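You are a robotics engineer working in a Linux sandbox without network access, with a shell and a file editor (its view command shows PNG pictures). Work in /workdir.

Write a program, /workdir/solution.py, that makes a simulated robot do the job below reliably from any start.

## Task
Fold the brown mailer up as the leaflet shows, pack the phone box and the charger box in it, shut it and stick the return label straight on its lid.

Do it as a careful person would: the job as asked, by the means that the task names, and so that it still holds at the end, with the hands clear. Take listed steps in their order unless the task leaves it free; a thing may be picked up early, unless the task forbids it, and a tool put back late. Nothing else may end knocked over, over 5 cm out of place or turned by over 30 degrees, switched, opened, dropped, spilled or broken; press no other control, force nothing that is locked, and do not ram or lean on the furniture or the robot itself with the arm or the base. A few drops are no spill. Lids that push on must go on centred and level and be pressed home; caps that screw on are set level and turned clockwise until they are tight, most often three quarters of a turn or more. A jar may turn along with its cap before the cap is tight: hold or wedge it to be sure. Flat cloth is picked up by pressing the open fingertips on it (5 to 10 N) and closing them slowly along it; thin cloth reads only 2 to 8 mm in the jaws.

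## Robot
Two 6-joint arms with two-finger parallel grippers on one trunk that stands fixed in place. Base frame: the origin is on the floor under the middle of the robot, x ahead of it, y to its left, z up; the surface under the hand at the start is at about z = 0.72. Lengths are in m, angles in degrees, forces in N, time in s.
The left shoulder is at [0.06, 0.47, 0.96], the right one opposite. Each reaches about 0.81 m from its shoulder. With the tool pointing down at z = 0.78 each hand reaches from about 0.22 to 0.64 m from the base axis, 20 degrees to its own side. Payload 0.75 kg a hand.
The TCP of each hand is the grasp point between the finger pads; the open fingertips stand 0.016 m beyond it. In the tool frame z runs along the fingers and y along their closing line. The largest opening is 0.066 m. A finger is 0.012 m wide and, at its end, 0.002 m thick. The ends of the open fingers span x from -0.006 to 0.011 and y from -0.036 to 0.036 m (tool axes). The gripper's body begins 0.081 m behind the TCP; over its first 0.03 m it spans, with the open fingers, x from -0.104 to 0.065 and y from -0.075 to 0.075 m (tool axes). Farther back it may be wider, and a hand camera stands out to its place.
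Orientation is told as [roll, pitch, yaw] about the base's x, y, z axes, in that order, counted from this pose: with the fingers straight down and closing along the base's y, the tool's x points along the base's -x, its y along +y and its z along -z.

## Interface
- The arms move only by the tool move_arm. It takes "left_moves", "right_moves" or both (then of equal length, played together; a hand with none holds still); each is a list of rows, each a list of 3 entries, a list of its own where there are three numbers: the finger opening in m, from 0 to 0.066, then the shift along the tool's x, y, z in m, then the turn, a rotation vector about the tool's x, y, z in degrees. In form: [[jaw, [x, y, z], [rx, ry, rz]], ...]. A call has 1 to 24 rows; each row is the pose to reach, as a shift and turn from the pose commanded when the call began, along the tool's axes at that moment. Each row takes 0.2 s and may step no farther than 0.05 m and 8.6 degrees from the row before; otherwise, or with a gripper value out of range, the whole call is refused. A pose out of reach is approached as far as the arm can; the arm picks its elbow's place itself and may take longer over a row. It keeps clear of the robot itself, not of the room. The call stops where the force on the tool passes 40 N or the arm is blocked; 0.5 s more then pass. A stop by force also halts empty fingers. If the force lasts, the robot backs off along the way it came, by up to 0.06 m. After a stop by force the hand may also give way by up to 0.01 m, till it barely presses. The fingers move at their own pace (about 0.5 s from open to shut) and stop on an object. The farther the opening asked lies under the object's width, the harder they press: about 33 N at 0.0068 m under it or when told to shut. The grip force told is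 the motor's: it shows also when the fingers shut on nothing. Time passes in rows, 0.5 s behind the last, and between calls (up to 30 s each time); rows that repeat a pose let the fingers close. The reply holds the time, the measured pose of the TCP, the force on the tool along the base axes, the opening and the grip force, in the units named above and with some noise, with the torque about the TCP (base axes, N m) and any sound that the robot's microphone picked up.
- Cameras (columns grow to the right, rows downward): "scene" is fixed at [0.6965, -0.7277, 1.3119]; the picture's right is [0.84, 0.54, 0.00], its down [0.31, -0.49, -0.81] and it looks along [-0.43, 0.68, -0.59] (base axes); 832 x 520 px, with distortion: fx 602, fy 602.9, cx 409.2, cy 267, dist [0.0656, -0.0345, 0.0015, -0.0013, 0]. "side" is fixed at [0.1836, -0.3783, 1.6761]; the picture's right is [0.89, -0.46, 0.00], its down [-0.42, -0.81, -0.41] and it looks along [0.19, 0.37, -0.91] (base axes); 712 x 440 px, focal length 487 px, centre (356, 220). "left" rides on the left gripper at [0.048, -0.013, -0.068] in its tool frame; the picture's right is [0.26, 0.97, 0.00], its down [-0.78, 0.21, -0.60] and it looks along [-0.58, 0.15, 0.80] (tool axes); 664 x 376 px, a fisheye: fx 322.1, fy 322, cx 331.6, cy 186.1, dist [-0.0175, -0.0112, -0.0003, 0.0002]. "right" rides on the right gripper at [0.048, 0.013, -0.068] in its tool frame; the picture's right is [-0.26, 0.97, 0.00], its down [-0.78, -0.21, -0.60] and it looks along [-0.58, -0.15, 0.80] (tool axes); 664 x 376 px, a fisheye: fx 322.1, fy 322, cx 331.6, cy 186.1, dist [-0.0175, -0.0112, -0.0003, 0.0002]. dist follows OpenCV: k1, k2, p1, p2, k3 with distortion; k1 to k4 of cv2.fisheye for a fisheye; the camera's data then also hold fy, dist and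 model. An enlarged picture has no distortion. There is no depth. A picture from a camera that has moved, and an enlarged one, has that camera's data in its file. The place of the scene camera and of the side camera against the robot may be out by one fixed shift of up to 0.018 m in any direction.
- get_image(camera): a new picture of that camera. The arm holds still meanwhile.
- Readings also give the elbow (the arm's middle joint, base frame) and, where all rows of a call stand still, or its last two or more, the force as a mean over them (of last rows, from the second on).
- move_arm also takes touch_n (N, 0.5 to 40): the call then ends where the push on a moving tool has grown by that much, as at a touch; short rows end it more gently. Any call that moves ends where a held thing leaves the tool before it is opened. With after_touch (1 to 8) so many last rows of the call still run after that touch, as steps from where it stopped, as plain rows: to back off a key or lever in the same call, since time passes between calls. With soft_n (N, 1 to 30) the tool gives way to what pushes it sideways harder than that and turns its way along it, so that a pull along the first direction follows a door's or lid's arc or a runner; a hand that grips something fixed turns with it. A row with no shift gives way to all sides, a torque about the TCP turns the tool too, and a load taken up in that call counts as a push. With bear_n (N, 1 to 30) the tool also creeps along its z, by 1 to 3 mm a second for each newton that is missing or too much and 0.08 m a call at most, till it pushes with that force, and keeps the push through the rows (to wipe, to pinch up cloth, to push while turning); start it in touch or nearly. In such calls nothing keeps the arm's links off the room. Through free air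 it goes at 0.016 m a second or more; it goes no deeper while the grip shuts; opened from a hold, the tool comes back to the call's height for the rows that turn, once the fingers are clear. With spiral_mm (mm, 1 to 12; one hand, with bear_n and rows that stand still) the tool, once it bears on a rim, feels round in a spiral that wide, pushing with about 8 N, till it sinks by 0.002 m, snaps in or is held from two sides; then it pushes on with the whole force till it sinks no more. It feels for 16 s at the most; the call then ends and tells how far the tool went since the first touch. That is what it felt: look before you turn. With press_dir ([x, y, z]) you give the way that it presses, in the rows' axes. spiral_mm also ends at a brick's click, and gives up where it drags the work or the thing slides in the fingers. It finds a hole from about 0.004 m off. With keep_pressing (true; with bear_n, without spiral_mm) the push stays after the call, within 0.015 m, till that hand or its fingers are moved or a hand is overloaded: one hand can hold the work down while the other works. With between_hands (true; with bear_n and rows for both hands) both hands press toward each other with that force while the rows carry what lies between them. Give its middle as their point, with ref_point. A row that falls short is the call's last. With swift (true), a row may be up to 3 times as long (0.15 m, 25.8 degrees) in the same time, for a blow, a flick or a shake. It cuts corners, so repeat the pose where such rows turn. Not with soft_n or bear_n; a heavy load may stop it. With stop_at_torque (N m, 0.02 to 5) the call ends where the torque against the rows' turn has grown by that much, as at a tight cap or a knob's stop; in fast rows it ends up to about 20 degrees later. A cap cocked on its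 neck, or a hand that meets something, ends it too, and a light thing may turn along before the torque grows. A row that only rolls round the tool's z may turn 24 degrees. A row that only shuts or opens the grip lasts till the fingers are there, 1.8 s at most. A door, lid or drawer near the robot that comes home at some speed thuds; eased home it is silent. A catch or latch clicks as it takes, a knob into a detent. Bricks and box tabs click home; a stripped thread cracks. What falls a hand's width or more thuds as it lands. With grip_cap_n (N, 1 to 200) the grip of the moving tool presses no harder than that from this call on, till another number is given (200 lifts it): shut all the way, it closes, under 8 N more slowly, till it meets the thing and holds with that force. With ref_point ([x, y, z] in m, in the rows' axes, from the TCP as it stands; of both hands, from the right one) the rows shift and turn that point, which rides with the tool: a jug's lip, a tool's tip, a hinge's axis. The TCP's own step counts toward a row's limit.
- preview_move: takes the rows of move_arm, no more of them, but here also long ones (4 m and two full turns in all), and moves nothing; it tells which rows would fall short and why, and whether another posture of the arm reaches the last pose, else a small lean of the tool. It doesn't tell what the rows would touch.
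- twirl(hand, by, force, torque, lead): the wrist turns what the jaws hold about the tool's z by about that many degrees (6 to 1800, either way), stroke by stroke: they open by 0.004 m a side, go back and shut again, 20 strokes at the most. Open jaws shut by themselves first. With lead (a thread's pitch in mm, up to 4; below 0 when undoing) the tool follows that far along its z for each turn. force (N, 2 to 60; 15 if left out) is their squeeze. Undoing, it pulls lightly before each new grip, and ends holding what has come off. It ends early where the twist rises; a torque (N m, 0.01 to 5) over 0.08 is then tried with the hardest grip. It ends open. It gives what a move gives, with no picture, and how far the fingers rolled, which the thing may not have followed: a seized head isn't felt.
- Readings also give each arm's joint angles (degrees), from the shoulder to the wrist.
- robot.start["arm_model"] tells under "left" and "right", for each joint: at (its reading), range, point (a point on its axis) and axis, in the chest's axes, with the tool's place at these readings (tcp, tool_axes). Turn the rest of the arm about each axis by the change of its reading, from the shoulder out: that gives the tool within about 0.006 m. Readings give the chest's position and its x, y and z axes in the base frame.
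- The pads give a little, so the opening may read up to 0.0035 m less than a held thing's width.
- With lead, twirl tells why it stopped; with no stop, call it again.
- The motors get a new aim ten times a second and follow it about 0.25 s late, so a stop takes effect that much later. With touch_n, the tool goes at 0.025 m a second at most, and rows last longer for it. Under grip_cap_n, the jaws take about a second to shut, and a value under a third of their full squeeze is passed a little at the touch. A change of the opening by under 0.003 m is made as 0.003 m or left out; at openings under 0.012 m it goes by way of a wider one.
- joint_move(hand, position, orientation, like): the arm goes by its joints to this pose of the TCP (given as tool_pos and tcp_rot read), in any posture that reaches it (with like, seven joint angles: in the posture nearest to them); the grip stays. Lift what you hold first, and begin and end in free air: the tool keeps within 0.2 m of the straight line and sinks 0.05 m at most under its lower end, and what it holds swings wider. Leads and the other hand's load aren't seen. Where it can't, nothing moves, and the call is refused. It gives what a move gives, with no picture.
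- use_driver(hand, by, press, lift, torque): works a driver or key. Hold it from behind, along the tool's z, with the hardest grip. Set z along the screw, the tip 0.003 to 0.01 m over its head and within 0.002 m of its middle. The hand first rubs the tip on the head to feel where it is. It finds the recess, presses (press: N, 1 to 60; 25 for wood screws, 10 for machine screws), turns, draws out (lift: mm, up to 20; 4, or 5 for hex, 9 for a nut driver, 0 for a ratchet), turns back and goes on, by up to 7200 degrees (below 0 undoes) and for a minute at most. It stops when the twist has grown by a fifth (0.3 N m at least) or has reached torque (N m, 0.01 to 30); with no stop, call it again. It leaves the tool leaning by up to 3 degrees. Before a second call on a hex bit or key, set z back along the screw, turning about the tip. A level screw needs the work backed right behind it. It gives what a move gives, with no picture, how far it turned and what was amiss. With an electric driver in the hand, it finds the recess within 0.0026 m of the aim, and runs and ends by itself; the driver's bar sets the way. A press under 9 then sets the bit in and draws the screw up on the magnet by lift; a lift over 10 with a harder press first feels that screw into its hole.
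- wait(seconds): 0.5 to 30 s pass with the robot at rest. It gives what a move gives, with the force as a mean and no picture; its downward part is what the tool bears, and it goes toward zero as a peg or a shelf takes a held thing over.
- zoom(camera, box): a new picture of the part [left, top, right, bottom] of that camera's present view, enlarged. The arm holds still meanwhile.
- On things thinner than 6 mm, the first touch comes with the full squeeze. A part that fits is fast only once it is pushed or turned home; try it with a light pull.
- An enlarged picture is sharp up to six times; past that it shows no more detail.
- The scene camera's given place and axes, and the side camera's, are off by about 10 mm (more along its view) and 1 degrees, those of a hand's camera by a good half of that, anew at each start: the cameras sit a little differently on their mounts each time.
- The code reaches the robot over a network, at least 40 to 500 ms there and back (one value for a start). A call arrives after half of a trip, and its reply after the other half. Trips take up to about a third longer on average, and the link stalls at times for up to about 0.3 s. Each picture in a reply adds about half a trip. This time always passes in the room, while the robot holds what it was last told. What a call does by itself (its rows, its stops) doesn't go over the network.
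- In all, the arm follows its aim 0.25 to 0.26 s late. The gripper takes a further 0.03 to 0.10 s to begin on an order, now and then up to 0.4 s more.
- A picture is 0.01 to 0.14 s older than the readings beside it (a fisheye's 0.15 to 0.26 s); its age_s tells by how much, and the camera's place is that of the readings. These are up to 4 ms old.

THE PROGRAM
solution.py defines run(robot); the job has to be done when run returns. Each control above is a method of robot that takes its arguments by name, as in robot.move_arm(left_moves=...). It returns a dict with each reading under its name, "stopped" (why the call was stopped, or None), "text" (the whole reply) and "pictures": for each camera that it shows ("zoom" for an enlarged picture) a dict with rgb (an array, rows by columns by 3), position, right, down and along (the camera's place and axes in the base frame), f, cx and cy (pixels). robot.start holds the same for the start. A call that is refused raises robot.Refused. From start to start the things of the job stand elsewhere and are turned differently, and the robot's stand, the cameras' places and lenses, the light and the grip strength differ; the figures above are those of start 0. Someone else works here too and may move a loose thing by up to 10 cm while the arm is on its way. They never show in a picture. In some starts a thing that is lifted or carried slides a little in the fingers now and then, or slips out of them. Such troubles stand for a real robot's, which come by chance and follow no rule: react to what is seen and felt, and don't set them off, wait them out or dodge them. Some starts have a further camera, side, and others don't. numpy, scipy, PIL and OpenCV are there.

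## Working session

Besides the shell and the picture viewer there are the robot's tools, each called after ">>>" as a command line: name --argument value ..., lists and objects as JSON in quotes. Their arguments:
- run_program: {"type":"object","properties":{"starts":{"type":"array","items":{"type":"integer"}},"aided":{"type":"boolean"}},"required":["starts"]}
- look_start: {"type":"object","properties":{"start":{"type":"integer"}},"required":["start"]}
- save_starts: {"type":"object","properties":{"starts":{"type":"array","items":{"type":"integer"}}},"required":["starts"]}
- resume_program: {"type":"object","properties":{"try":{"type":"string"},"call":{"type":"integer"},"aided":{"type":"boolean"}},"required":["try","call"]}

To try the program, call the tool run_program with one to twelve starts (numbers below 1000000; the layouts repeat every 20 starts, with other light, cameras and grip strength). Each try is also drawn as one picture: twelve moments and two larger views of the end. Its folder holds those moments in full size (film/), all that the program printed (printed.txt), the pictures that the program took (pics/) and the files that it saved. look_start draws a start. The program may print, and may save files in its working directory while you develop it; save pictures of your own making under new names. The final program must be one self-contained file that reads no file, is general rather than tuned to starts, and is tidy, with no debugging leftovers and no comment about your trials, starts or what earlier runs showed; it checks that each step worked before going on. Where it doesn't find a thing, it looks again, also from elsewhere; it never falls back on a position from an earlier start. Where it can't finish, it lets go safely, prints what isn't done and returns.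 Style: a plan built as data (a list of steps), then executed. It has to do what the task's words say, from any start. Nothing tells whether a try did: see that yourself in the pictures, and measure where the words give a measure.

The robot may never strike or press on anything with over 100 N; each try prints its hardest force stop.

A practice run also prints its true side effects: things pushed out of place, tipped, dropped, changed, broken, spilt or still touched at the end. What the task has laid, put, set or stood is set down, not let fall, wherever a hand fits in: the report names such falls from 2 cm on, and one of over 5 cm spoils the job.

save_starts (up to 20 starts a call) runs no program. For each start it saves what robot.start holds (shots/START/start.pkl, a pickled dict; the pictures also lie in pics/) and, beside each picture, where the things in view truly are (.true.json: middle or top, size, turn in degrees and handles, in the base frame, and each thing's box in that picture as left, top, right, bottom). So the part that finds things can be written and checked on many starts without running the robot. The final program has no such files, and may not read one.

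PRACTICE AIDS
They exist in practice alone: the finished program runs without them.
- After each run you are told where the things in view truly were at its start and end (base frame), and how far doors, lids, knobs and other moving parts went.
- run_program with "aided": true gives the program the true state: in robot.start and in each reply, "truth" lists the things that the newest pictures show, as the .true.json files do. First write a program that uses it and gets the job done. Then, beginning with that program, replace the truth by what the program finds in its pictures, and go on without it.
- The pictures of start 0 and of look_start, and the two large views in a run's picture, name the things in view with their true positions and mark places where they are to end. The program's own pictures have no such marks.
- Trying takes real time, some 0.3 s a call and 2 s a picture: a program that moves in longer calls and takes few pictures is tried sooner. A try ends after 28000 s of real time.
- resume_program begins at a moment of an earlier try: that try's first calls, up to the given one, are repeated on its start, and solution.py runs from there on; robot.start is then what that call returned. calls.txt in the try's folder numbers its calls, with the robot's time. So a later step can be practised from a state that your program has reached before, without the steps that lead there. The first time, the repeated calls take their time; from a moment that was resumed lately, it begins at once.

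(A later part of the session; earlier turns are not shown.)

```bash
cd /workdir/src; cat h_job.py
```

```text
# ---------------------------------------------------------------- the job

TAG = {1: 'L', -1: 'R'}
ROLLED = {'outer': 89.5, 'top': 90, 'inner': 89.5, 'front_ear': 89.5, 'back_ear': 89.5}
PACKED_TOP = {'phone': 0.021, 'charger': 0.039}
LID_TOP = 0.061
FINISH = (0.39, 0.)                         # where the mailer lies best once its walls stand
FINISHING = wing_stroke() + mirrored(show_stroke(Hold(0, 0, 0), False) + stick_stroke(Hold(0, 0, 0)))
SURE = 0.7                                  # the likeness from which a thing counts as seen
SEARCH = ((0.45, 0.25), (0.33, 0.33), (0.56, 0.3), (0.54, 0.1), (0.3, 0.12), (0.42, -0.05))
Grasp = namedtuple('Grasp', 'cost frame R put')


class Job:
    """What is known of the table, and the steps of the work."""

    def __init__(self, robot):
        self.robot, self.drive = robot, Driver(robot)
        self.arms = self.drive.arms
        self.box, self.angles, self.locked = planar(0.31, 0, 0), dict.fromkeys(HINGES, 0.), set()
        self.things, self.bounds, self.achieved, self.expected = {}, None, set(), {}
        self.hold, self.flips = None, ()

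    # Looking.

    def lookout(self, side, rise=0):
        x, y, yaw = xy_yaw(self.box)
        frame = planar(np.clip(x, 0.31, 0.44), np.clip(y, -0.16, 0.16), np.clip(yaw, -0.2, 0.2))
        self.drive.perform(move('turn', LOOKOUT.but((0, 0, rise)), flip=False), side, frame)

    def both_views(self):
        for side in TAG:
            self.lookout(side)
        return self.drive.photos(*self.arms.values())

    def look(self, **expected):
        """See where the mailer and the loose boxes lie and how the mailer is folded. Returns the views."""
        free = [name for name in HINGES if name not in self.locked]
        expected = {name: angle for name, angle in expected.items() if name in free}
        for _ in range(3):
            views, before = self.both_views(), self.box
            tracker = Tracker(views, self.box, self.angles, expected,
                              [name for name in free if name in expected or abs(self.angles[name]) > 3])
            x = tracker.follow()
            if tracker.misfit(x) > 0.015:
                box, angles = tracker.unpack(x)
                tracker = Tracker(views, self.box, self.angles, expected, free)
                x = tracker.search(np.r_[xy_yaw(box), [angles[name] for name in free]])
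            self.box, angles = tracker.unpack(x)
            if tracker.misfit(x) < 0.05:
                self.angles = angles
                if apart(self.box, before)[0] < 0.04:
                    self.notice(views)
                    return views
        raise Trouble('the mailer does not look as it should')

    def note(self, name, T):
        self.things[name] = Thing(T, SIZES[name])
        if name == 'label':
            self.things['feeder'] = Thing(T @ pose([0.043, 0, 0]), (0.118, 0.12, 0.075))

    def notice(self, views):
        """Keep track of the boxes that are still to be packed."""
        for name in PACKED_TOP.keys() - self.achieved:
            likeness, T = best_spot(views, name, TABLE + SIZES[name][2], (0.45, 0.25), 0.3)
            if likeness > SURE and not self.inside(T):
                self.note(name, T)

    def inside(self, T):
        return (np.abs((inv(self.box) @ T)[:2, 3]) < (0.05, 0.085)).all()

    def peer(self, side, point, z):
        """A view of a point from high above."""
        out = (np.r_[point, 0] - shoulder(side)) * (1, 1, 0)
        height = TABLE + 0.235 - z
        tips = shoulder(side) * (1, 1, 0) + unit(out) * np.clip(norm(out) - 0.6 * height, 0.2, 0.47) + (z + height) * UP
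        arm = self.arms[side]
        self.drive.swing(arm, Aim(at_tip(tips, rz(np.arctan2(out[1], out[0])) @ DOWN), 0.066, np.zeros(3)))
        return self.drive.photos(arm)[0]

    def find(self, name):
        """Look for a thing where it was last seen, and then all over its side of the table."""
        side, z = -1 if name == 'label' else 1, TABLE + SIZES[name][2]
        hints = [self.things[name].pose[:2, 3]] if name in self.things else []
        self.lookout(side, 65)
        for hint in hints + [np.multiply(point, (1, side)) for point in SEARCH]:
            for _ in range(2):
                likeness, T = spot(self.peer(side, hint, z), name, z, hint, 0.22)
                if likeness < SURE or self.inside(T):
                    break
                if norm(T[:2, 3] - hint) < 0.03:
                    self.note(name, T)
                    return self.lookout(side, 65)
                hint = T[:2, 3]
        self.lookout(side, 65)
        raise Trouble(f'the {name} is not to be seen')

    # Making room and working.

    def make_room(self, options, ideal, fee=25, handicap=6, errand=None, **folds):
        """Lay the mailer where one of the (stroke, side) options has room, and return its index."""
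        def plan(things):
            planner = Planner(self.arms, things, self.bounds, errand)
            return planner, planner.best(sweeps, tows, xy_yaw(self.box), np.r_[ideal, 0], fee, handicap)

        def obstacle(cost):
            """A loose box that is worth sliding out of the way, and the shift."""
            for name in sorted(PACKED_TOP.keys() & self.things.keys()):
                planner, choice = plan([thing for other, thing in self.things.items() if other != name])
                needs, now = [(sweeps[choice.option], choice.place)], xy_yaw(self.box)
                if choice.tow is not None:
                    needs += [(tows[choice.tow], place) for place in np.linspace(now, choice.place, 5)]
                extra, shift = planner.parking(self.things[name], Sweep([], 1, self.angles), now, needs)
                if choice.cost + extra + 25 < cost:
                    return name, shift

        sweeps = [Sweep(stroke, side, self.angles, {**self.angles, **folds}) for stroke, side in options]
        holds = tow_options(self.angles)
        tows = [Sweep(stroke, side, self.angles) for stroke, side in holds]
        for fee in (fee, fee + 25, fee + 50, fee + 80, np.inf):
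            choice = plan(list(self.things.values()))[1]
            if choice.cost > 70 and errand is None and fee < np.inf and (found := obstacle(choice.cost)):
                self.slide(*found)
                self.look()
                choice = plan(list(self.things.values()))[1]
            if choice.tow is None:
                return choice.option
            goal = planar(*choice.place, self.box[2, 3])
            self.drive.perform(*holds[choice.tow], self.box, goal)
            self.box = goal
            self.look()

    def effort(self, stroke, side, frame):
        """The cost of a stroke away from the mailer, as to reach, the robot's stand and the table."""
        sweep, place = Sweep(stroke, side), xy_yaw(frame)
        return 4 * shortfall(sweep.leeway(place, self.arms), 7) + 3 * shortfall(sweep.margins(place[None], self.bounds)[0, 0], 8)

    @staticmethod
    def errand(stroke, side, frame):
        return apply(frame, Sweep(stroke, side).points / 1e3)

    def slide(self, name, shift):
        """Slide a box over the table with the left hand."""
        self.find(name)
        T = self.things[name].pose
        frames = [planar(*T[:2, 3], azimuth) for azimuth in (self.outward(name), 0)]
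        options = [(slope, slide_stroke(slope, shift @ frame[:3, :3] * 1e3), frame)
                   for frame in frames for slope in range(-60, 41, 10)]
        _, stroke, frame = min(options, key=lambda key: self.effort(key[1], 1, key[2]) + abs(key[0] + 20) / 10)
        if self.locked:
            self.make_room([([], 1)], FINISH, errand=self.errand(stroke, 1, frame))
        self.drive.perform(stroke, 1, frame)
        self.note(name, pose(shift) @ T)
        self.find(name)

    def work(self, stroke, side, **expected):
        """Play a stroke, and look at what it has done."""
        self.expected = expected
        self.drive.perform(stroke, side, self.box)
        return self.look(**expected)

    def folded(self, **least):
        return all(self.angles[name] >= angle for name, angle in least.items())

    def withdraw(self, arm, let_go=True):
        """Draw a hand back, up and to its own side, leaning it if reach demands. Tell whether it is out."""
        def go(*tips, **options):
            aims = [Aim(at_tip(p, R), jaw, np.zeros(3)) for p in tips]
            return self.drive.attempt(self.drive.move, {arm: aims}, step=15, **options)

        def is_high():
            return apply(arm.pose(), TIP)[2] > TABLE + 0.11

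        def gap():
            return max(0, BYPASS / 1e3 - arm.side * apply(inv(self.box) @ arm.pose(), TIP)[1])

        for tilt in (0, 0, 12, 24):
            if is_high() and gap() < 0.07:
                break
            arm.relax()
            tip, R, jaw = apply(arm.pose(), TIP), arm.pose()[:3, :3], arm.row.aim.jaw
            if let_go and arm.grip > 3 and arm.width > 0.001:
                jaw = min(0.066, arm.width + 0.012)
            go(tip + 0.002 * UP, hold=2, grip_cap_n=200)
            back = tip - 0.05 * R[:, 2]
            above = np.r_[back[:2], max(back[2], TABLE + 0.14)]
            R = rot(rad(tilt) * unit(np.cross(tip - shoulder(arm.side), UP))) @ R
            if go(back, above) and is_high():
                go(above + arm.side * gap() * self.box[:3, 1])
        return is_high()

    def back_off(self):
        """Draw both hands out of the work, the one that holds it down last. Tell whether they are out."""
        return all([self.withdraw(arm) for arm in sorted(self.arms.values(), key=lambda arm: norm(arm.row.aim.push))])

    # The steps.

    def survey(self):
        """Find the flat blank, and calibrate the arms and their cameras on it."""
        for arm in self.arms.values():
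            arm.calibration = np.zeros(21)
            arm.stay(0.066)
        views = self.both_views()
        self.box, share = find_blank(views)
        if share < 0.5:
            self.box, share = find_blank(views + [View(self.robot.get_image(camera='scene')['pictures']['scene'])])
        views = []
        for side, arm in self.arms.items():
            for T in survey_poses(side, self.box[1, 3]):
                self.drive.move({arm: [Aim(T, 0.066, np.zeros(3))]}, step=45, turn=8)
                views += self.drive.photos(arm)
            self.lookout(side)
        for least in (0, 5):
            sightings = [(view, seen) for view in views if (seen := sight_blank(view, self.box)) is not None]
            if not sightings or min(sum(view.arm is arm for view, _ in sightings) for arm in self.arms.values()) < least:
                raise Trouble('the blank is not where it was first seen')
            self.box, misses = calibrate(self.arms, sightings, self.box)
        fitted = self.box
        for arm in self.arms.values():
            arm.stay(0.066)
        self.look()
        if np.percentile(misses, 80) > 0.002 or apart(fitted, self.box)[0] > 0.004:
            raise Trouble('the views of the blank do not agree')
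        self.achieved.add('survey')

    def find_things(self):
        for name in SIZES.keys() - self.things.keys():
            self.find(name)
        blank = apply(self.box, card_points({}) / 1e3)
        self.bounds = Bounds(min(RIGHT_Y, self.things['label'].pose[1, 3] - 0.015),
                             max(blank[:, 1].max(), *(thing.rim()[:, 1].max() for thing in self.things.values())),
                             max(PLATFORM_X, blank[:, 0].min()) + 0.03)

    def raise_wall(self, wall):
        ears = {side: f'{wall}_ear{TAG[side]}' for side in TAG}
        if self.angles[wall] > 35:
            pinch = []
            takes = [(take_standing_wall(wall, self.angles[wall], self.angles[ears[side]]), side) for side in TAG]
        else:
            pinch = pinch_stroke(82 if wall == 'back' else -80, 146.5)
            turns = (10, -8) if wall == 'back' else (-10,)
            takes = [(take_flat_wall(wall, turn), side) for side in TAG for turn in turns]
        options = [(pinch + wall_stroke(wall, *take), side) for take, side in takes]
        take, side = takes[self.make_room(options, (0.32, 0.04), **{wall: 150})]
        if pinch:
            self.work(pinch, side, **{ears[side]: 12})
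            if self.angles[ears[side]] < 6:
                raise Trouble('the ear has not come up')
        self.work(wall_stroke(wall, *take), side, **{wall: 86, ears[side]: -3, ears[-side]: -10})

    def loosen_side(self, side):
        stroke = pinch_stroke(-20, 220.2, 36, 180)
        self.make_room([(stroke, side)], (0.35, 0.04 * side))
        self.work(stroke, side, **{'inner' + TAG[side]: 11})

    def fold_ears(self, side):
        def stroke(walls):
            sweeps = (ear_stroke(wall, self.angles[wall], self.angles[ears[wall]]) for wall in walls)
            return held(sum(sweeps, []), HOLD_BASE, 20)

        ears = {wall: f'{wall}_ear{TAG[side]}' for wall in ('back', 'front')}
        walls = [wall for wall, ear in ears.items() if self.angles[ear] < 76]
        choices = [(walls, lift_stroke() + roll_stroke())] * (side > 0) + [(walls, []), (walls[:1], [])]
        options = [(stroke(walls) + ahead, side) for walls, ahead in choices]
        walls = choices[self.make_room(options, (0.355, 0.03 * side), handicap=35)][0]
        self.work(stroke(walls), side, **{ears[wall]: 86 for wall in walls})

    def lift_side(self, side):
        options = [(held(lift_stroke() + ahead, HOLD_BASE, 20), side) for ahead in (roll_stroke(), [])]
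        self.make_room(options, (0.355, 0.03 * side), 50 if side > 0 else 25, 35)
        self.work(options[1][0], side, **{'outer' + TAG[side]: 48})

    def roll_side(self, side):
        def upright():
            return self.drive.clicks or self.folded(**{outer: 80}) and self.angles[top] + self.angles[inner] > 155

        rolled = {name + TAG[side]: angle for name, angle in ROLLED.items()}
        outer, top, inner, *ears = rolled
        if not upright():
            if not self.folded(**{outer: 25}):
                if not self.folded(**dict.fromkeys(ears, 60)):
                    self.fold_ears(side)
                self.lift_side(side)
            roll = held(roll_stroke(self.angles[top] + self.angles[inner] > 75), HOLD_BASE, 20)
            self.make_room([(roll + seat_stroke(), side)], (0.355, 0.03 * side), 50)
            self.work(roll, side, **rolled)
        for force in (25, 32):
            if not upright():
                raise Trouble('the inner wall has not stayed down')
            self.work(seat_stroke(force), side, **rolled)
            if self.drive.clicks:
                break
        if upright():
            if self.locked:
                rolled.update(front=89.3, back=89.3)
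            self.angles.update(rolled)
            self.locked.update(rolled)

    def outward(self, name):
        """The direction (radians) in which a thing lies from the left shoulder."""
        return np.arctan2(*(self.things[name].pose[:3, 3] - shoulder(1))[1::-1])

    def grasps(self, name):
        """Ways to take a box, leaning as far as reach demands."""
        (x, y, yaw), azimuth = xy_yaw(self.things[name].pose), self.outward(name)
        to_read = inv(self.arms[1].error(self.arms[1].q))
        for quarter, put in enumerate(PUTS[name]):
            frame = planar(x, y, azimuth + (yaw + (quarter + 1) * np.pi / 2 - azimuth) % np.pi - np.pi / 2)
            toward = np.sign(frame[:3, :3].T @ rz(azimuth) @ (0, -1, 0))
            for pitch, roll in product(range(0, 13, 4), (0, 4, 8)):
                R = ry(rad(pitch) * toward[1]) @ rx(rad(roll) * toward[0]) @ DOWN
                spare = min(leeway(postures(1, to_read @ frame @ way.pose(1))[0]) for way in pick_ways(R))
                yield Grasp(4 * shortfall(spare, 5) + 0.5 * pitch + roll + 6 * quarter, frame, R, put)

    def grasp(self, name):
        return min(self.grasps(name), key=lambda grasp: grasp.cost)

    def draw_near(self, name):
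        """Bring a box within easy reach of the left hand, and clear of the robot's stand."""
        for _ in range(3):
            x = self.things[name].pose[0, 3]
            if x < 0.265:
                self.slide(name, np.array([0.3 - x, 0, 0]))
            elif self.grasp(name).cost > 32:
                self.slide(name, rz(self.outward(name)) @ (-0.07, 0, 0))

    def bypass(self, grasp):
        """The waypoint, in a grasp's frame, by which the hand keeps clear of the mailer's wing."""
        above, to_box = pick_ways(grasp.R)[0], inv(self.box) @ grasp.frame
        return above.but(to_box[1, :3] * max(0, BYPASS - apply(to_box, above.p / 1e3)[1] * 1e3))

    def sight_box(self, name, grasp):
        """Bring the left hand over a box, and return the grasp shifted to where the box lies now."""
        beside, above, before = self.bypass(grasp), pick_ways(grasp.R)[0], self.things[name].pose
        self.drive.perform(move('turn', beside, flip=False) + move('go', above), 1, grasp.frame)
        likeness, T = spot(self.drive.photos(self.arms[1])[0], name, TABLE + SIZES[name][2], grasp.frame[:2, 3], 0.06)
        if likeness < 0.6 or apart(T, before)[0] > 0.02 or abs(askew(T, before)) > 15:
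            self.drive.perform(move('go', beside), 1, grasp.frame)
            self.find(name)
            raise Trouble(f'the {name} box has moved')
        self.note(name, T)
        return grasp._replace(frame=planar(*T[:2, 3], xy_yaw(grasp.frame)[2] + rad(askew(T, before))))

    def is_packed(self, name, views):
        likeness, T = best_spot(views, name, self.box[2, 3] + PACKED_TOP[name], self.box[:2, 3], 0.1)
        return likeness > (0.5 if name == 'phone' else 0.65) and self.inside(T)

    def put_back(self, grasp):
        """If the left hand still holds a box, set it down where it was taken from."""
        arm = self.arms[1]
        if arm.width > 0.03 and arm.grip > 5 and self.withdraw(arm, let_go=False):
            self.drive.perform(return_stroke(grasp.R, self.bypass(grasp)), 1, grasp.frame)

    def pack(self, name):
        if not self.is_packed(name, self.look()):
            self.draw_near(name)
            grasp = self.grasp(name)
            errand = self.errand(pick_stroke(grasp.R, grasp.put.jaw), 1, grasp.frame)
            self.make_room([(put_stroke(grasp.put) + FINISHING, 1)], FINISH, errand=errand)
            grasp = self.sight_box(name, grasp)
            fetch = pick_stroke(grasp.R, grasp.put.jaw) + move('go', self.bypass(grasp).but(grip=0))
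            try:
                self.drive.perform(fetch, 1, grasp.frame)
                self.drive.perform(put_stroke(grasp.put), 1, self.box)
            except (Trouble, self.robot.Refused):
                self.put_back(grasp)
                raise
            if not self.is_packed(name, self.look()) and self.drive.attempt(self.find, name):
                raise Trouble(f'the {name} box lies outside the mailer')
        self.achieved.add(name)
        del self.things[name]

    def wings_in(self):
        return self.folded(lid=36, wingL=72, wingR=72)

    def fold_wings(self):
        self.make_room([(FINISHING, 1)], FINISH)
        stroke = wing_stroke(*(self.angles[name] for name in ('lid', 'wingL', 'wingR')))
        self.work(stroke, 1, lid=65, wingL=88, wingR=88)

    def crease_tuck(self):
        def stroke():
            return crease_stroke(self.angles['lid'], self.angles['tuck'])

        if not self.wings_in():
            self.fold_wings()
        if not self.wings_in():
            raise Trouble('the wings have not stayed in')
        self.make_room([(held(stroke() + tuck_stroke(), HOLD_WALL, 20), 1)], FINISH)
        self.work(held(stroke(), HOLD_WALL, 20), 1, lid=46, tuck=59)

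    def tuck_in(self):
        if self.angles['lid'] > 54 or not self.wings_in():
            self.crease_tuck()
        self.work(held(tuck_stroke(), HOLD_WALL, 20), 1, lid=78, tuck=99)

    def shut_lid(self):
        self.work(shut_stroke(), 1, lid=91, tuck=88)

    def label_skew(self, views):
        """The angle (degrees) by which the label lies askew on the lid; None if it is not there."""
        likeness, T = best_spot(views, 'stuck label', self.box[2, 3] + LID_TOP, self.box[:2, 3], 0.08)
        return askew(T, self.box) if likeness > 0.55 else None

    def sight_label(self, hold):
        """See with the left hand's camera how the right hand really holds the label."""
        hand = self.arms[-1].pose()
        normal = hand[:3, 1] * np.sign(hand[2, 1])
        between_fingers = pose(apply(hand, TIP), np.c_[hand[:3, 2], np.cross(normal, hand[:3, 2]), normal])
        level, view = planar(0.4, 0, 0), self.drive.photos(self.arms[1])[0]
        view.as_read, view.arm = level @ inv(between_fingers) @ view.pose(), None
        middle = apply(level, rz(-rad(hold.turn)) @ (LABEL_END - hold.u, hold.v, 0) / 1e3)
        likeness, T = spot(view, 'label', TABLE, middle, 0.03)
        if likeness > 0.45:
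            u, v, turn = xy_yaw(inv(T) @ level) * (1e3, 1e3, deg(1))
            if abs(turn - hold.turn) < 30:
                return Hold(turn, u + LABEL_END, -v)
        return hold

    def peel_label(self):
        def cost(hold, slope, flip):
            stroke = peel_stroke(hold, slope, flip)
            return (self.effort(stroke, -1, frame) + 3 * shortfall(Sweep(stroke, -1).points[:, 2].min(), 30)
                    + 0.3 * hold.turn + abs(slope - 22))

        frame = planar(*xy_yaw(self.things['label'].pose))
        holds = [Hold(turn, 0, turn / 4.5) for turn in range(0, 91, 15)]
        hold, slope, flip = min(product(holds, (16, 22, 28, 34), (False, True)), key=lambda key: cost(*key))
        peel = peel_stroke(hold, slope, flip)
        options = [(show_stroke(hold, flip) + stick_stroke(hold) + smooth_stroke(), -1) for flip in (False, True)]
        self.flips = [(False, True), (True, False)][self.make_room(options, FINISH, errand=self.errand(peel, -1, frame))]
        self.hold = hold
        self.drive.perform(peel, -1, frame)

    def lay_label(self):
        """Take the label from the feeder, unless it still clings to the fingers, and lay it on the lid."""
        if self.drive.attempt(self.find, 'label'):
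            self.peel_label()
        if not any(self.drive.attempt(self.drive.perform, show_stroke(self.hold, flip), -1, self.box)
                   for flip in self.flips):
            raise Trouble('the label cannot be brought to the lid')
        return self.work(stick_stroke(self.sight_label(self.hold)), -1)

    def stick_label(self):
        if self.label_skew(self.look()) is None and self.label_skew(self.lay_label()) is None:
            raise Trouble('the label is not on the lid')
        skew = self.label_skew(self.work(smooth_stroke(), -1))
        if skew is None:
            raise Trouble('the label has not stayed on the lid')
        if abs(skew) > 5:
            print(f'The label lies {abs(skew):.0f} degrees askew.')
        self.achieved.add('label')

    def carry_out(self, step):
        """Try a step until it is done, and tell whether it is."""
        self.drive.clicks = 0
        for _ in range(step.tries):
            if step.done(self):
                break
            self.expected = {}
            try:
                step.act(self, *step.arguments)
            except (Trouble, self.robot.Refused) as trouble:
                print(f'While trying to {step.title}: {trouble}')
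                if not self.back_off():
                    return False
                if 'survey' in self.achieved:
                    self.drive.attempt(self.look, **self.expected)
        return step.done(self)


Step = namedtuple('Step', 'title act arguments done tries', defaults=(5,))
PLAN = [
    Step('find the mailer', Job.survey, (), lambda job: 'survey' in job.achieved),
    Step('find the boxes and the label', Job.find_things, (), lambda job: job.bounds is not None, 2),
    Step('raise the front wall', Job.raise_wall, ('front',), lambda job: job.folded(front=79)),
    Step('raise the back wall', Job.raise_wall, ('back',), lambda job: job.folded(back=78)),
    Step('loosen the left side', Job.loosen_side, (1,), lambda job: job.folded(innerL=6)),
    Step('loosen the right side', Job.loosen_side, (-1,), lambda job: job.folded(innerR=6)),
    Step('fold the right ears in', Job.fold_ears, (-1,), lambda job: job.folded(front_earR=76, back_earR=76), 6),
    Step('fold the left ears in', Job.fold_ears, (1,), lambda job: job.folded(front_earL=76, back_earL=76), 6),
    Step('lift the left side', Job.lift_side, (1,), lambda job: job.folded(outerL=25)),
    Step('roll the left side over', Job.roll_side, (1,), lambda job: 'topL' in job.locked),
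    Step('lift the right side', Job.lift_side, (-1,), lambda job: job.folded(outerR=25)),
    Step('roll the right side over', Job.roll_side, (-1,), lambda job: 'topR' in job.locked),
    Step('pack the phone box', Job.pack, ('phone',), lambda job: 'phone' in job.achieved, 6),
    Step('pack the charger box', Job.pack, ('charger',), lambda job: 'charger' in job.achieved, 6),
    Step('fold the wings in', Job.fold_wings, (), lambda job: job.folded(lid=45, wingL=76, wingR=76)),
    Step('crease the tuck flap', Job.crease_tuck, (), lambda job: job.folded(tuck=45)),
    Step('tuck the flap in', Job.tuck_in, (), lambda job: job.folded(lid=67, tuck=80)),
    Step('shut the lid', Job.shut_lid, (), lambda job: job.folded(lid=86, tuck=60), 3),
    Step('stick the label on', Job.stick_label, (), lambda job: 'label' in job.achieved, 3),
]


def run(robot):
    job = Job(robot)
    for k, step in enumerate(PLAN):
        if not job.carry_out(step):
            job.back_off()
            print('Not done: ' + '; '.join(step.title for step in PLAN[k:]) + '.')
            return
    print('The mailer is folded, packed, shut and labelled.')
```

```bash
cd /workdir/src; cat a_math.py b_arms.py
```

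```text
"""Fold the brown mailer, pack both boxes in it, shut it and stick the return label on.

The job is a list of steps (PLAN). A step is carried out by strokes, which are lists of hand
moves in the mailer's frame, and is checked with the hand cameras before the next one begins.
Lengths are in metres in the base frame and in millimetres in the mailer's frame, where u runs
from the front wall to the lid, v to the left and z up.
"""
import re
from collections import namedtuple
from itertools import product

import cv2
import numpy as np
from scipy.optimize import least_squares
from scipy.spatial import cKDTree

TABLE = 0.72
SIDES = {'left': 1, 'right': -1}
UP = np.array([0., 0., 1.])
DOWN = np.diag([-1., 1., -1.])              # the tool pointing down, closing along y
TIP = np.array([0.0025, 0., 0.016])         # the fingertips in the tool frame
norm, rad, deg = np.linalg.norm, np.radians, np.degrees


class Trouble(Exception):
    """Something went wrong that another attempt may mend."""


# ---------------------------------------------------------------- geometry

def unit(v):
    return np.asarray(v, float) / norm(v)


def rot(vector):
    return cv2.Rodrigues(np.asarray(vector, float))[0]


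def rotvec(R):
    w = np.array([R[2, 1] - R[1, 2], R[0, 2] - R[2, 0], R[1, 0] - R[0, 1]]) / 2
    s, c = norm(w), (np.trace(R) - 1) / 2
    if s < 1e-6 and c < 0:
        return cv2.Rodrigues(np.ascontiguousarray(R))[0].ravel()
    return w * (np.arctan2(s, c) / s if s > 1e-9 else 1)


def rx(a):
    c, s = np.cos(a), np.sin(a)
    return np.array([[1, 0, 0], [0, c, -s], [0, s, c]])


def ry(a):
    c, s = np.cos(a), np.sin(a)
    return np.array([[c, 0, s], [0, 1, 0], [-s, 0, c]])


def rz(a):
    c, s = np.cos(a), np.sin(a)
    return np.array([[c, -s, 0], [s, c, 0], [0, 0, 1]])


def pose(p, R=np.eye(3)):
    T = np.eye(4)
    T[:3, :3], T[:3, 3] = R, p
    return T


def inv(T):
    return pose(-T[:3, :3].T @ T[:3, 3], T[:3, :3].T)


def apply(T, points):
    return np.asarray(points) @ T[:3, :3].T + T[:3, 3]


def twist(x):
    return pose(x[:3], rot(x[3:6]))


def blend(A, B, t):
    turn = rotvec(A[:3, :3].T @ B[:3, :3])
    return pose(A[:3, 3] + t * (B[:3, 3] - A[:3, 3]), A[:3, :3] @ rot(t * turn))


def apart(A, B):
    """Distance and angle (degrees) between two poses."""
    return norm(A[:3, 3] - B[:3, 3]), deg(norm(rotvec(A[:3, :3].T @ B[:3, :3])))


def planar(x, y, yaw, z=TABLE):
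    return pose([x, y, z], rz(yaw))


def xy_yaw(T):
    return np.array([T[0, 3], T[1, 3], np.arctan2(T[1, 0] - T[0, 1], T[0, 0] + T[1, 1])])


def askew(A, B):
    """The angle (degrees) by which one oblong lies turned from another."""
    return (deg(xy_yaw(inv(B) @ A)[2]) + 90) % 180 - 90


def at_tip(p, R, offset=TIP):
    """The tool pose that puts the fingertips at p."""
    return pose(np.asarray(p) - R @ offset, R)


def lean(u=0, v=0, spin=0):
    """A hand leaning toward +v, then toward +u. At spin 0 it closes along v, camera toward -u."""
    return ry(rad(u)) @ rx(-rad(v)) @ rz(rad(spin)) @ DOWN


def tool(wrist, closing):
    """A hand whose wrist lies in one direction and whose fingers close along the other."""
    z = -unit(wrist)
    y = unit(closing - z * (z @ closing))
    return np.c_[np.cross(y, z), y, z]


# ---------------------------------------------------------------- arm kinematics

LIMITS = rad([[-175, 175], [-104, 70], [2, 178], [-175, 175], [-105, 126], [-175, 175]])
UPPER_ARM, FOREARM, WRIST = np.array([0.0596, 0, 0.3]), 0.3, 0.1997
STIFFNESS = np.array([60., 245., 220., 12., 37., 12.])      # N m per radian
FRICTION = rad([0.25, 0.67, 0.45, 0.15, 0.12, 0.3])         # how far each joint trails its aim


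def shoulder(side):
    return np.array([0.06, 0.47 * side, 0.96])


def links(side, q):
    """The tool pose, and a point and the axis of each joint."""
    S, R1 = shoulder(side), rz(-side * q[0])
    R2 = R1 @ ry(q[1])
    R3 = R2 @ ry(q[2])
    R4 = R3 @ rz(-side * q[3])
    R = R4 @ ry(q[4]) @ rz(-side * q[5])
    elbow = S + R2 @ UPPER_ARM
    wrist = elbow + R3[:, 2] * FOREARM
    axes = [-side * UP, R1[:, 1], R1[:, 1], -side * R3[:, 2], R4[:, 1], -side * R[:, 2]]
    points = [S, S, elbow, wrist, wrist, wrist]
    return pose(wrist + R[:, 2] * WRIST, R), np.array(points), np.array(axes)


def fk(side, q):
    return links(side, q)[0]


def jacobian(side, q, offset):
    T, points, axes = links(side, q)
    return np.cross(axes, apply(T, offset) - points).T


def gravity(side, q):
    """The torque of the arm's weight on each joint."""
    T, P, A = links(side, q)
    centres = np.array([(P[1] + P[2]) / 2, (P[2] + P[4]) / 2, apply(T, [0, 0, -0.11])])
    mass = np.array([[1, 1, 1]] * 2 + [[0, 1, 1]] + [[0, 0, 1]] * 3) * [0.8, 0.9, 0.9]
    arm = centres[None] - P[:, None]
    return -9.81 * (mass * (arm[..., 1] * A[:, :1] - arm[..., 0] * A[:, 1:2])).sum(1)


def sag(side, q):
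    return rad([0, 0.14, 0.14, 0, 0.1, 0]) * gravity(side, q)


def postures(side, T):
    """Joint angles for a pose, with the wrist bent the usual way and flipped."""
    d = T[:3, 3] - T[:3, 2] * WRIST - shoulder(side)
    azimuth, upper = np.arctan2(d[1], d[0]), norm(UPPER_ARM)
    crook = np.arctan2(UPPER_ARM[0], UPPER_ARM[2])
    bend = np.arccos(np.clip((d @ d - upper ** 2 - FOREARM ** 2) / (2 * upper * FOREARM), -1, 1))
    lift = (np.arctan2(np.hypot(d[0], d[1]), d[2]) - crook
            - np.arctan2(FOREARM * np.sin(bend), upper + FOREARM * np.cos(bend)))
    M = (rz(azimuth) @ ry(lift + bend + crook)).T @ T[:3, :3]
    return [np.array([-side * azimuth, lift, bend + crook,
                      -side * np.arctan2(s * M[1, 2], s * M[0, 2]),
                      s * np.arccos(np.clip(M[2, 2], -1, 1)),
                      -side * np.arctan2(s * M[2, 1], -s * M[2, 0])]) for s in (1, -1)]


def ik(side, T, near):
    """The joint angles for a pose that lie nearest to the given ones."""
    both = postures(side, T)
    for q in both:
        q[[3, 5]] += 2 * np.pi * np.round((near - q)[[3, 5]] / (2 * np.pi))
    return min(both, key=lambda q: norm(q - near))


def leeway(q):
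    """Degrees left before a joint's limit, the stretched elbow or the straight wrist."""
    gaps = deg(np.minimum(q - LIMITS[:, 0], LIMITS[:, 1] - q)) + [0, 0, 0, 7, 0, 5]
    return min(gaps.min(), deg(q[2]) - 22, deg(abs(q[4])) - 5)


# ---------------------------------------------------------------- cameras

def camera_pose(camera):
    u, _, v = np.linalg.svd(np.array([camera['right'], camera['down'], camera['along']]).T)
    return pose(camera['position'], u @ v)


def project(camera, T, points):
    """Pixels of base-frame points, with the camera at pose T."""
    d, k = (np.asarray(points) - T[:3, 3]) @ T[:3, :3], camera.get('dist')
    if camera.get('model') == 'fisheye':
        r = np.hypot(d[..., 0], d[..., 1]) + 1e-12
        t = np.minimum(np.arctan2(r, d[..., 2]), 1.6)
        gain = t * np.polyval([*k[3::-1], 1], t * t) / r
        x, y = d[..., 0] * gain, d[..., 1] * gain
    else:
        x, y = (d[..., i] / np.maximum(d[..., 2], 1e-4) for i in (0, 1))
        if k is not None:
            r2 = np.minimum(x * x + y * y, 1.5)
            gain = np.polyval([k[4], k[1], k[0], 1], r2)
            x, y = (x * gain + 2 * k[2] * x * y + k[3] * (r2 + 2 * x * x),
                    y * gain + k[2] * (r2 + 2 * y * y) + 2 * k[3] * x * y)
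    return np.stack([x * camera['f'] + camera['cx'], y * camera.get('fy', camera['f']) + camera['cy']], -1)


def sample(image, pixels):
    x, y = (np.float32(pixels[..., i]) for i in (0, 1))
    return cv2.remap(image, x, y, cv2.INTER_LINEAR, borderMode=cv2.BORDER_REPLICATE)


# ---------------------------------------------------------------- driving the arms

Aim = namedtuple('Aim', 'pose jaw push')
Row = namedtuple('Row', 'command aim q')


class Arm:
    """One arm: its readings, its calibration and what it was last told."""

    def __init__(self, name):
        self.name, self.side = name, SIDES[name]
        self.calibration = np.zeros(21)     # camera mount, joint offsets, give under weight, shoulder mount
        self.trailing, self.trim, self.rise, self.contact = np.zeros(6), np.zeros(6), 0, TIP
        self.read = self.q = self.width = self.grip = self.row = None

    def update(self, reply):
        roll, pitch, yaw = rad(reply[self.name + '_tcp_rot'])
        self.read = pose(reply[self.name + '_tool_pos'], rz(yaw) @ ry(pitch) @ rx(roll) @ DOWN)
        self.q = rad(reply[self.name + '_joint angles'])[[0, 1, 3, 4, 5, 6]]
        self.width, self.grip = reply[self.name + '_gripper_width'], reply[self.name + '_grasp_force']

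    def error(self, q, calibration=None):
        """What takes a pose as read to the true pose."""
        c = self.calibration if calibration is None else calibration
        offsets, mount = c[6:12].copy(), pose(shoulder(self.side))
        offsets[[1, 2, 4]] += c[12:15] * gravity(self.side, q)[[1, 2, 4]]
        return mount @ twist(c[15:]) @ inv(mount) @ fk(self.side, q + offsets) @ inv(fk(self.side, q))

    def pose(self):
        return self.error(self.q) @ self.read

    def miss(self):
        """From the fingertips to where they are meant to be."""
        return apply(self.row.aim.pose, self.contact) - apply(self.pose(), self.contact)

    def relax(self):
        self.trim, self.rise = np.zeros(6), 0

    def nudge(self):
        """Lean each joint's command a little harder against its friction, toward the aim."""
        miss = self.row.q - ik(self.side, self.read, self.q)
        miss = np.clip(miss, -0.015, 0.015) * (np.abs(miss) > rad(0.06))
        trailing = np.where(miss * self.trailing < 0, 0.5 * np.sign(miss), self.trailing) + 0.9 * miss / FRICTION
        self.trailing = np.clip(trailing, -1, 1)
        self.trim = self.trim + (trailing - self.trailing) * FRICTION

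    def stay(self, jaw):
        """Take the command to be the one that keeps the arm where it is."""
        borne = fk(self.side, self.q - 0.8 * sag(self.side, self.q)) @ inv(fk(self.side, self.q))
        self.row = Row(borne @ self.read, Aim(self.pose(), jaw, np.zeros(3)), self.q)

    def solve(self, T, near):
        """Joint angles for a true pose. At a limit of the wrist, the fingertips still get there."""
        q = ik(self.side, T, near)
        for _ in range(2):
            target = inv(self.error(q)) @ T
            q = ik(self.side, target, q)
        allowed = np.clip(q, LIMITS[:, 0] + 0.02, LIMITS[:, 1] - 0.02)
        if np.abs(allowed - q)[3:].max() > rad(15) or q[1] > LIMITS[1, 1] + rad(6) or q[2] < rad(12):
            raise Trouble(f'a pose is out of the {self.name} arm\'s reach')
        if (allowed != q)[3:].any():
            q[3:] = allowed[3:]
            for _ in range(3):
                miss = apply(target, self.contact) - apply(fk(self.side, q), self.contact)
                q[:3] += np.linalg.solve(jacobian(self.side, q, self.contact)[:, :3], miss)
        return q

    def plan(self, aim, before):
        """The row for an aim, allowing for the joints' sag, friction and give."""
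        q = self.solve(aim.pose, before)
        self.trailing = np.clip(self.trailing + (q - before) / rad(0.15), -1, 1)
        give = jacobian(self.side, q, self.contact).T @ aim.push / STIFFNESS
        return Row(fk(self.side, q - sag(self.side, q) + FRICTION * self.trailing + self.trim + give), aim, q)


def between(a, b, t):
    return Aim(blend(a.pose, b.pose, t), a.jaw + t * (b.jaw - a.jaw), a.push + t * (b.push - a.push))


class Driver:
    """Moves the arms through true poses."""

    def __init__(self, robot):
        self.robot, self.clicks = robot, 0
        self.arms = {side: Arm(name) for name, side in SIDES.items()}
        self.take(robot.wait(seconds=0.5))
        for arm in self.arms.values():
            arm.stay(arm.width)

    def take(self, reply):
        for arm in self.arms.values():
            arm.update(reply)
        self.clicks += str(reply.get('heard')).count('click')
        return reply

    def move(self, ways, step=30, turn=7, hold=0, **options):
        """Lead each arm through its list of aims, by at most step mm and turn degrees a row."""
        rows = {arm: [arm.row] for arm in ways}
        for aims in zip(*ways.values()):
            legs = [(arm, rows[arm][-1].aim, aim) for arm, aim in zip(ways, aims)]
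            count = int(np.ceil(max(max(*np.divide(apart(a.pose, b.pose), (step / 1e3, turn)),
                                        norm(b.push - a.push) / 4, 1) for _, a, b in legs) - 1e-6))
            for arm, a, b in legs:
                for t in np.arange(1, count + 1) / count:
                    rows[arm].append(arm.plan(between(a, b, t), rows[arm][-1].q))
        queue = list(zip(*rows.values()))[1:]
        queue += queue[-1:] * hold
        for _ in range(len(queue) + 4):
            queue = self.send(list(ways), queue, options)
            if not queue:
                return
        raise Trouble('an arm is kept from its way')

    def send(self, arms, queue, options):
        """Play one call's worth of rows and return those that are left.

        The rows go on after a grip has slid off, or after a jolt to the hand that holds the work down.
        """
        i, last = 0, [arm.row for arm in arms]
        while i < min(len(queue), 24):
            if any(max(np.divide(apart(a.command, b.command), (0.049, 8.4))) > 1 for a, b in zip(last, queue[i])):
                queue.insert(i, [b._replace(command=blend(a.command, b.command, 0.5)) for a, b in zip(last, queue[i])])
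            else:
                i, last = i + 1, queue[i]
        moves = {}
        for k, arm in enumerate(arms):
            steps = [(rows[k].aim.jaw, inv(arm.row.command) @ rows[k].command) for rows in queue[:i]]
            moves[arm.name + '_moves'] = [[float(np.clip(jaw, 0, 0.066)), T[:3, 3].tolist(),
                                           deg(rotvec(T[:3, :3])).tolist()] for jaw, T in steps]
        reply = self.take(self.robot.move_arm(**moves, **options))
        stopped = str(reply['stopped'] or '')
        short = re.findall(r'(\w+) hand out of reach.*?row (\d+).*?short by ([\d.]+)', reply['text'])
        i = min(map(int, [i, *re.findall(r'row (\d+)', stopped)[:1], *(row for _, row, _ in short)]))
        for arm, row in zip(arms, queue[i - 1]):
            arm.row = row
            for _, _, distance in (entry for entry in short if entry[0] == arm.name):
                arm.stay(row.aim.jaw)
                if float(distance) > 0.03:
                    raise Trouble(f'the {arm.name} arm falls short')
        if not stopped:
            return queue[i:]
        holders = [(arm, arm.row.aim) for arm in self.arms.values() if arm not in arms and arm.row.aim.push.any()]
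        self.halt()
        for arm, aim in holders:
            self.move({arm: [aim._replace(push=0.85 * aim.push)]})
        if 'held thing' in stopped or any(arm.name in stopped for arm, _ in holders):
            return queue[i - 1:]
        raise Trouble(stopped)

    def halt(self):
        """After a stop both arms stand where they are."""
        for arm in self.arms.values():
            arm.stay(arm.row.aim.jaw)

    @staticmethod
    def attempt(action, *arguments, **options):
        """Tell whether an action ran to its end."""
        try:
            action(*arguments, **options)
        except Trouble:
            return False
        return True

    def settle(self, arms):
        """Trim the commands until the fingertips are where they are meant to be."""
        for _ in range(6):
            off = [arm for arm in arms if norm(arm.miss()) > 0.0012]
            if not off:
                return
            for arm in off:
                arm.nudge()
            self.move({arm: [arm.row.aim] for arm in off}, hold=1)

    def swing(self, arm, aim, flip=False):
        """Go to an aim by the joints, with the wrist bent the usual way or flipped; if need be, by a detour."""
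        arm.relax()
        if abs(aim.jaw - arm.row.aim.jaw) > 0.002:
            self.move({arm: [arm.row.aim._replace(jaw=aim.jaw)]})
        if self.by_joints(arm, aim, flip):
            return
        aside = pose([0, 0.08 * arm.side, 0.07])
        self.move({arm: [arm.row.aim._replace(pose=aside @ arm.row.aim.pose)]})
        near = aim._replace(pose=aside @ aim.pose)
        if not self.by_joints(arm, near, flip):
            neutral = aim._replace(pose=pose((0.36, 0.32 * arm.side, 0.99), DOWN))
            if not self.by_joints(arm, neutral, False):
                self.move({arm: [neutral]})
            if not self.by_joints(arm, near, flip):
                if flip:
                    raise Trouble(f'the {arm.name} arm finds no way to a pose')
                self.move({arm: [near]})
        self.move({arm: [aim]})

    def by_joints(self, arm, aim, flip):
        row = arm.plan(aim, postures(arm.side, aim.pose)[flip])
        trailing, M = np.sign(row.q - arm.q), row.command[:3, :3] @ DOWN
        angles = [np.arctan2(M[2, 1], M[2, 2]), -np.arcsin(M[2, 0]), np.arctan2(M[1, 0], M[0, 0])]
        try:
            reply = self.take(self.robot.joint_move(
                hand=arm.name, position=row.command[:3, 3].tolist(), orientation=deg(angles).tolist(),
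                like=np.insert(deg(row.q), 2, 0).tolist()))
        except self.robot.Refused:
            return False
        arm.row, arm.trailing = row, trailing
        if reply['stopped']:
            self.halt()
            if 'held thing' not in reply['stopped']:
                raise Trouble(reply['stopped'])
        return not reply['stopped']

    def wait(self, seconds):
        self.take(self.robot.wait(seconds=seconds))

    def photos(self, *arms):
        """Views of these hands' cameras, once the arms have come to rest."""
        self.wait(0.6)
        return [View(self.robot.get_image(camera=arm.name)['pictures'][arm.name], arm) for arm in arms]

    # The verbs of a stroke.

    def perform(self, stroke, side, frame, goal=None):
        """Play a stroke in a frame. A tow takes that frame to the goal."""
        for who, verb, ways, options in stroke:
            arms = [self.arms[w * side] for w in who]
            if verb == 'tow':
                frame = self.tow(arms, frame, goal, **options)
            else:
                getattr(self, 'do_' + verb)(arms, frame, *ways, **options)

    @staticmethod
    def aim(arm, frame, way):
        arm.contact = way.offset(arm.side)
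        push = frame[:3, :3] @ np.multiply(way.push, (1, arm.side, 1))
        return Aim(pose(arm.rise * UP) @ frame @ way.pose(arm.side), way.grip / 1e3, push)

    def tow(self, arms, start, goal, squeeze=0, drag=0, slip=0, **options):
        """Carry the hands along with a frame, pressing toward each other or against a drag. Returns where it ends."""
        ways, rest = {}, {}
        shifts = [blend(start, goal, t) @ inv(start) for t in np.linspace(0, 1 + slip, 7)]
        for arm, other in zip(arms, arms[::-1]):
            aim, tip = arm.row.aim, apply(arm.row.aim.pose, TIP)
            gap, travel = (apply(other.row.aim.pose, TIP) - tip) * (1, 1, 0), apply(shifts[1], tip) - tip
            push = aim.push + squeeze * gap / (norm(gap) + 1e-9) + drag * travel / (norm(travel) + 0.001)
            ways[arm] = [Aim(D @ aim.pose, aim.jaw, D[:3, :3] @ push) for D in shifts]
            rest[arm] = [ways[arm][-1]._replace(push=aim.push)]
        self.move(ways, hold=1, **options)
        self.move(rest, hold=1)
        return shifts[-1] @ start

    def do_go(self, arms, frame, *ways, **options):
        self.move({arm: [self.aim(arm, frame, way) for way in ways] for arm in arms}, **options)

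    def do_turn(self, arms, frame, way, flip):
        for arm in arms:
            self.swing(arm, self.aim(arm, frame, way), flip)

    def do_settle(self, arms, _):
        self.settle(arms)

    def do_relax(self, arms, _):
        for arm in arms:
            arm.relax()

    def do_ground(self, arms, _):
        """Count heights from the surface that the fingertips now bear on."""
        for arm in arms:
            arm.rise = np.clip(arm.rise - arm.miss()[2], -0.004, 0.004)

    def do_dwell(self, _, __, seconds):
        self.wait(seconds)

    def do_feel(self, arms, _, least, most):
        for arm in arms:
            if not least <= arm.width * 1e3 <= most:
                raise Trouble(f'the {arm.name} hand does not hold what it should')

    def do_arrive(self, arms, _, within):
        for arm in arms:
            if norm(arm.miss()) * 1e3 > within:
                raise Trouble(f'something is in the {arm.name} hand\'s way')

    def do_if(self, arms, frame, test, then):
        if test(self, arms[0]):
            self.perform(then, arms[0].side, frame)

    def do_pinch(self, arms, frame, first, *ways):
        self.do_go(arms, frame, first.but(grip=first.jaw - 5, push=first.push), hold=3, grip_cap_n=7)
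        extra = np.clip(arms[0].width * 1e3 - first.jaw, -5, 5)
        ways = [way.but(jaw=way.jaw + extra, grip=way.jaw + extra - 5, push=way.push) for way in ways]
        self.do_go(arms, frame, *ways, turn=8, hold=1)
        self.do_go(arms, frame, ways[-1].but((0, 0, 2)), hold=1)
```

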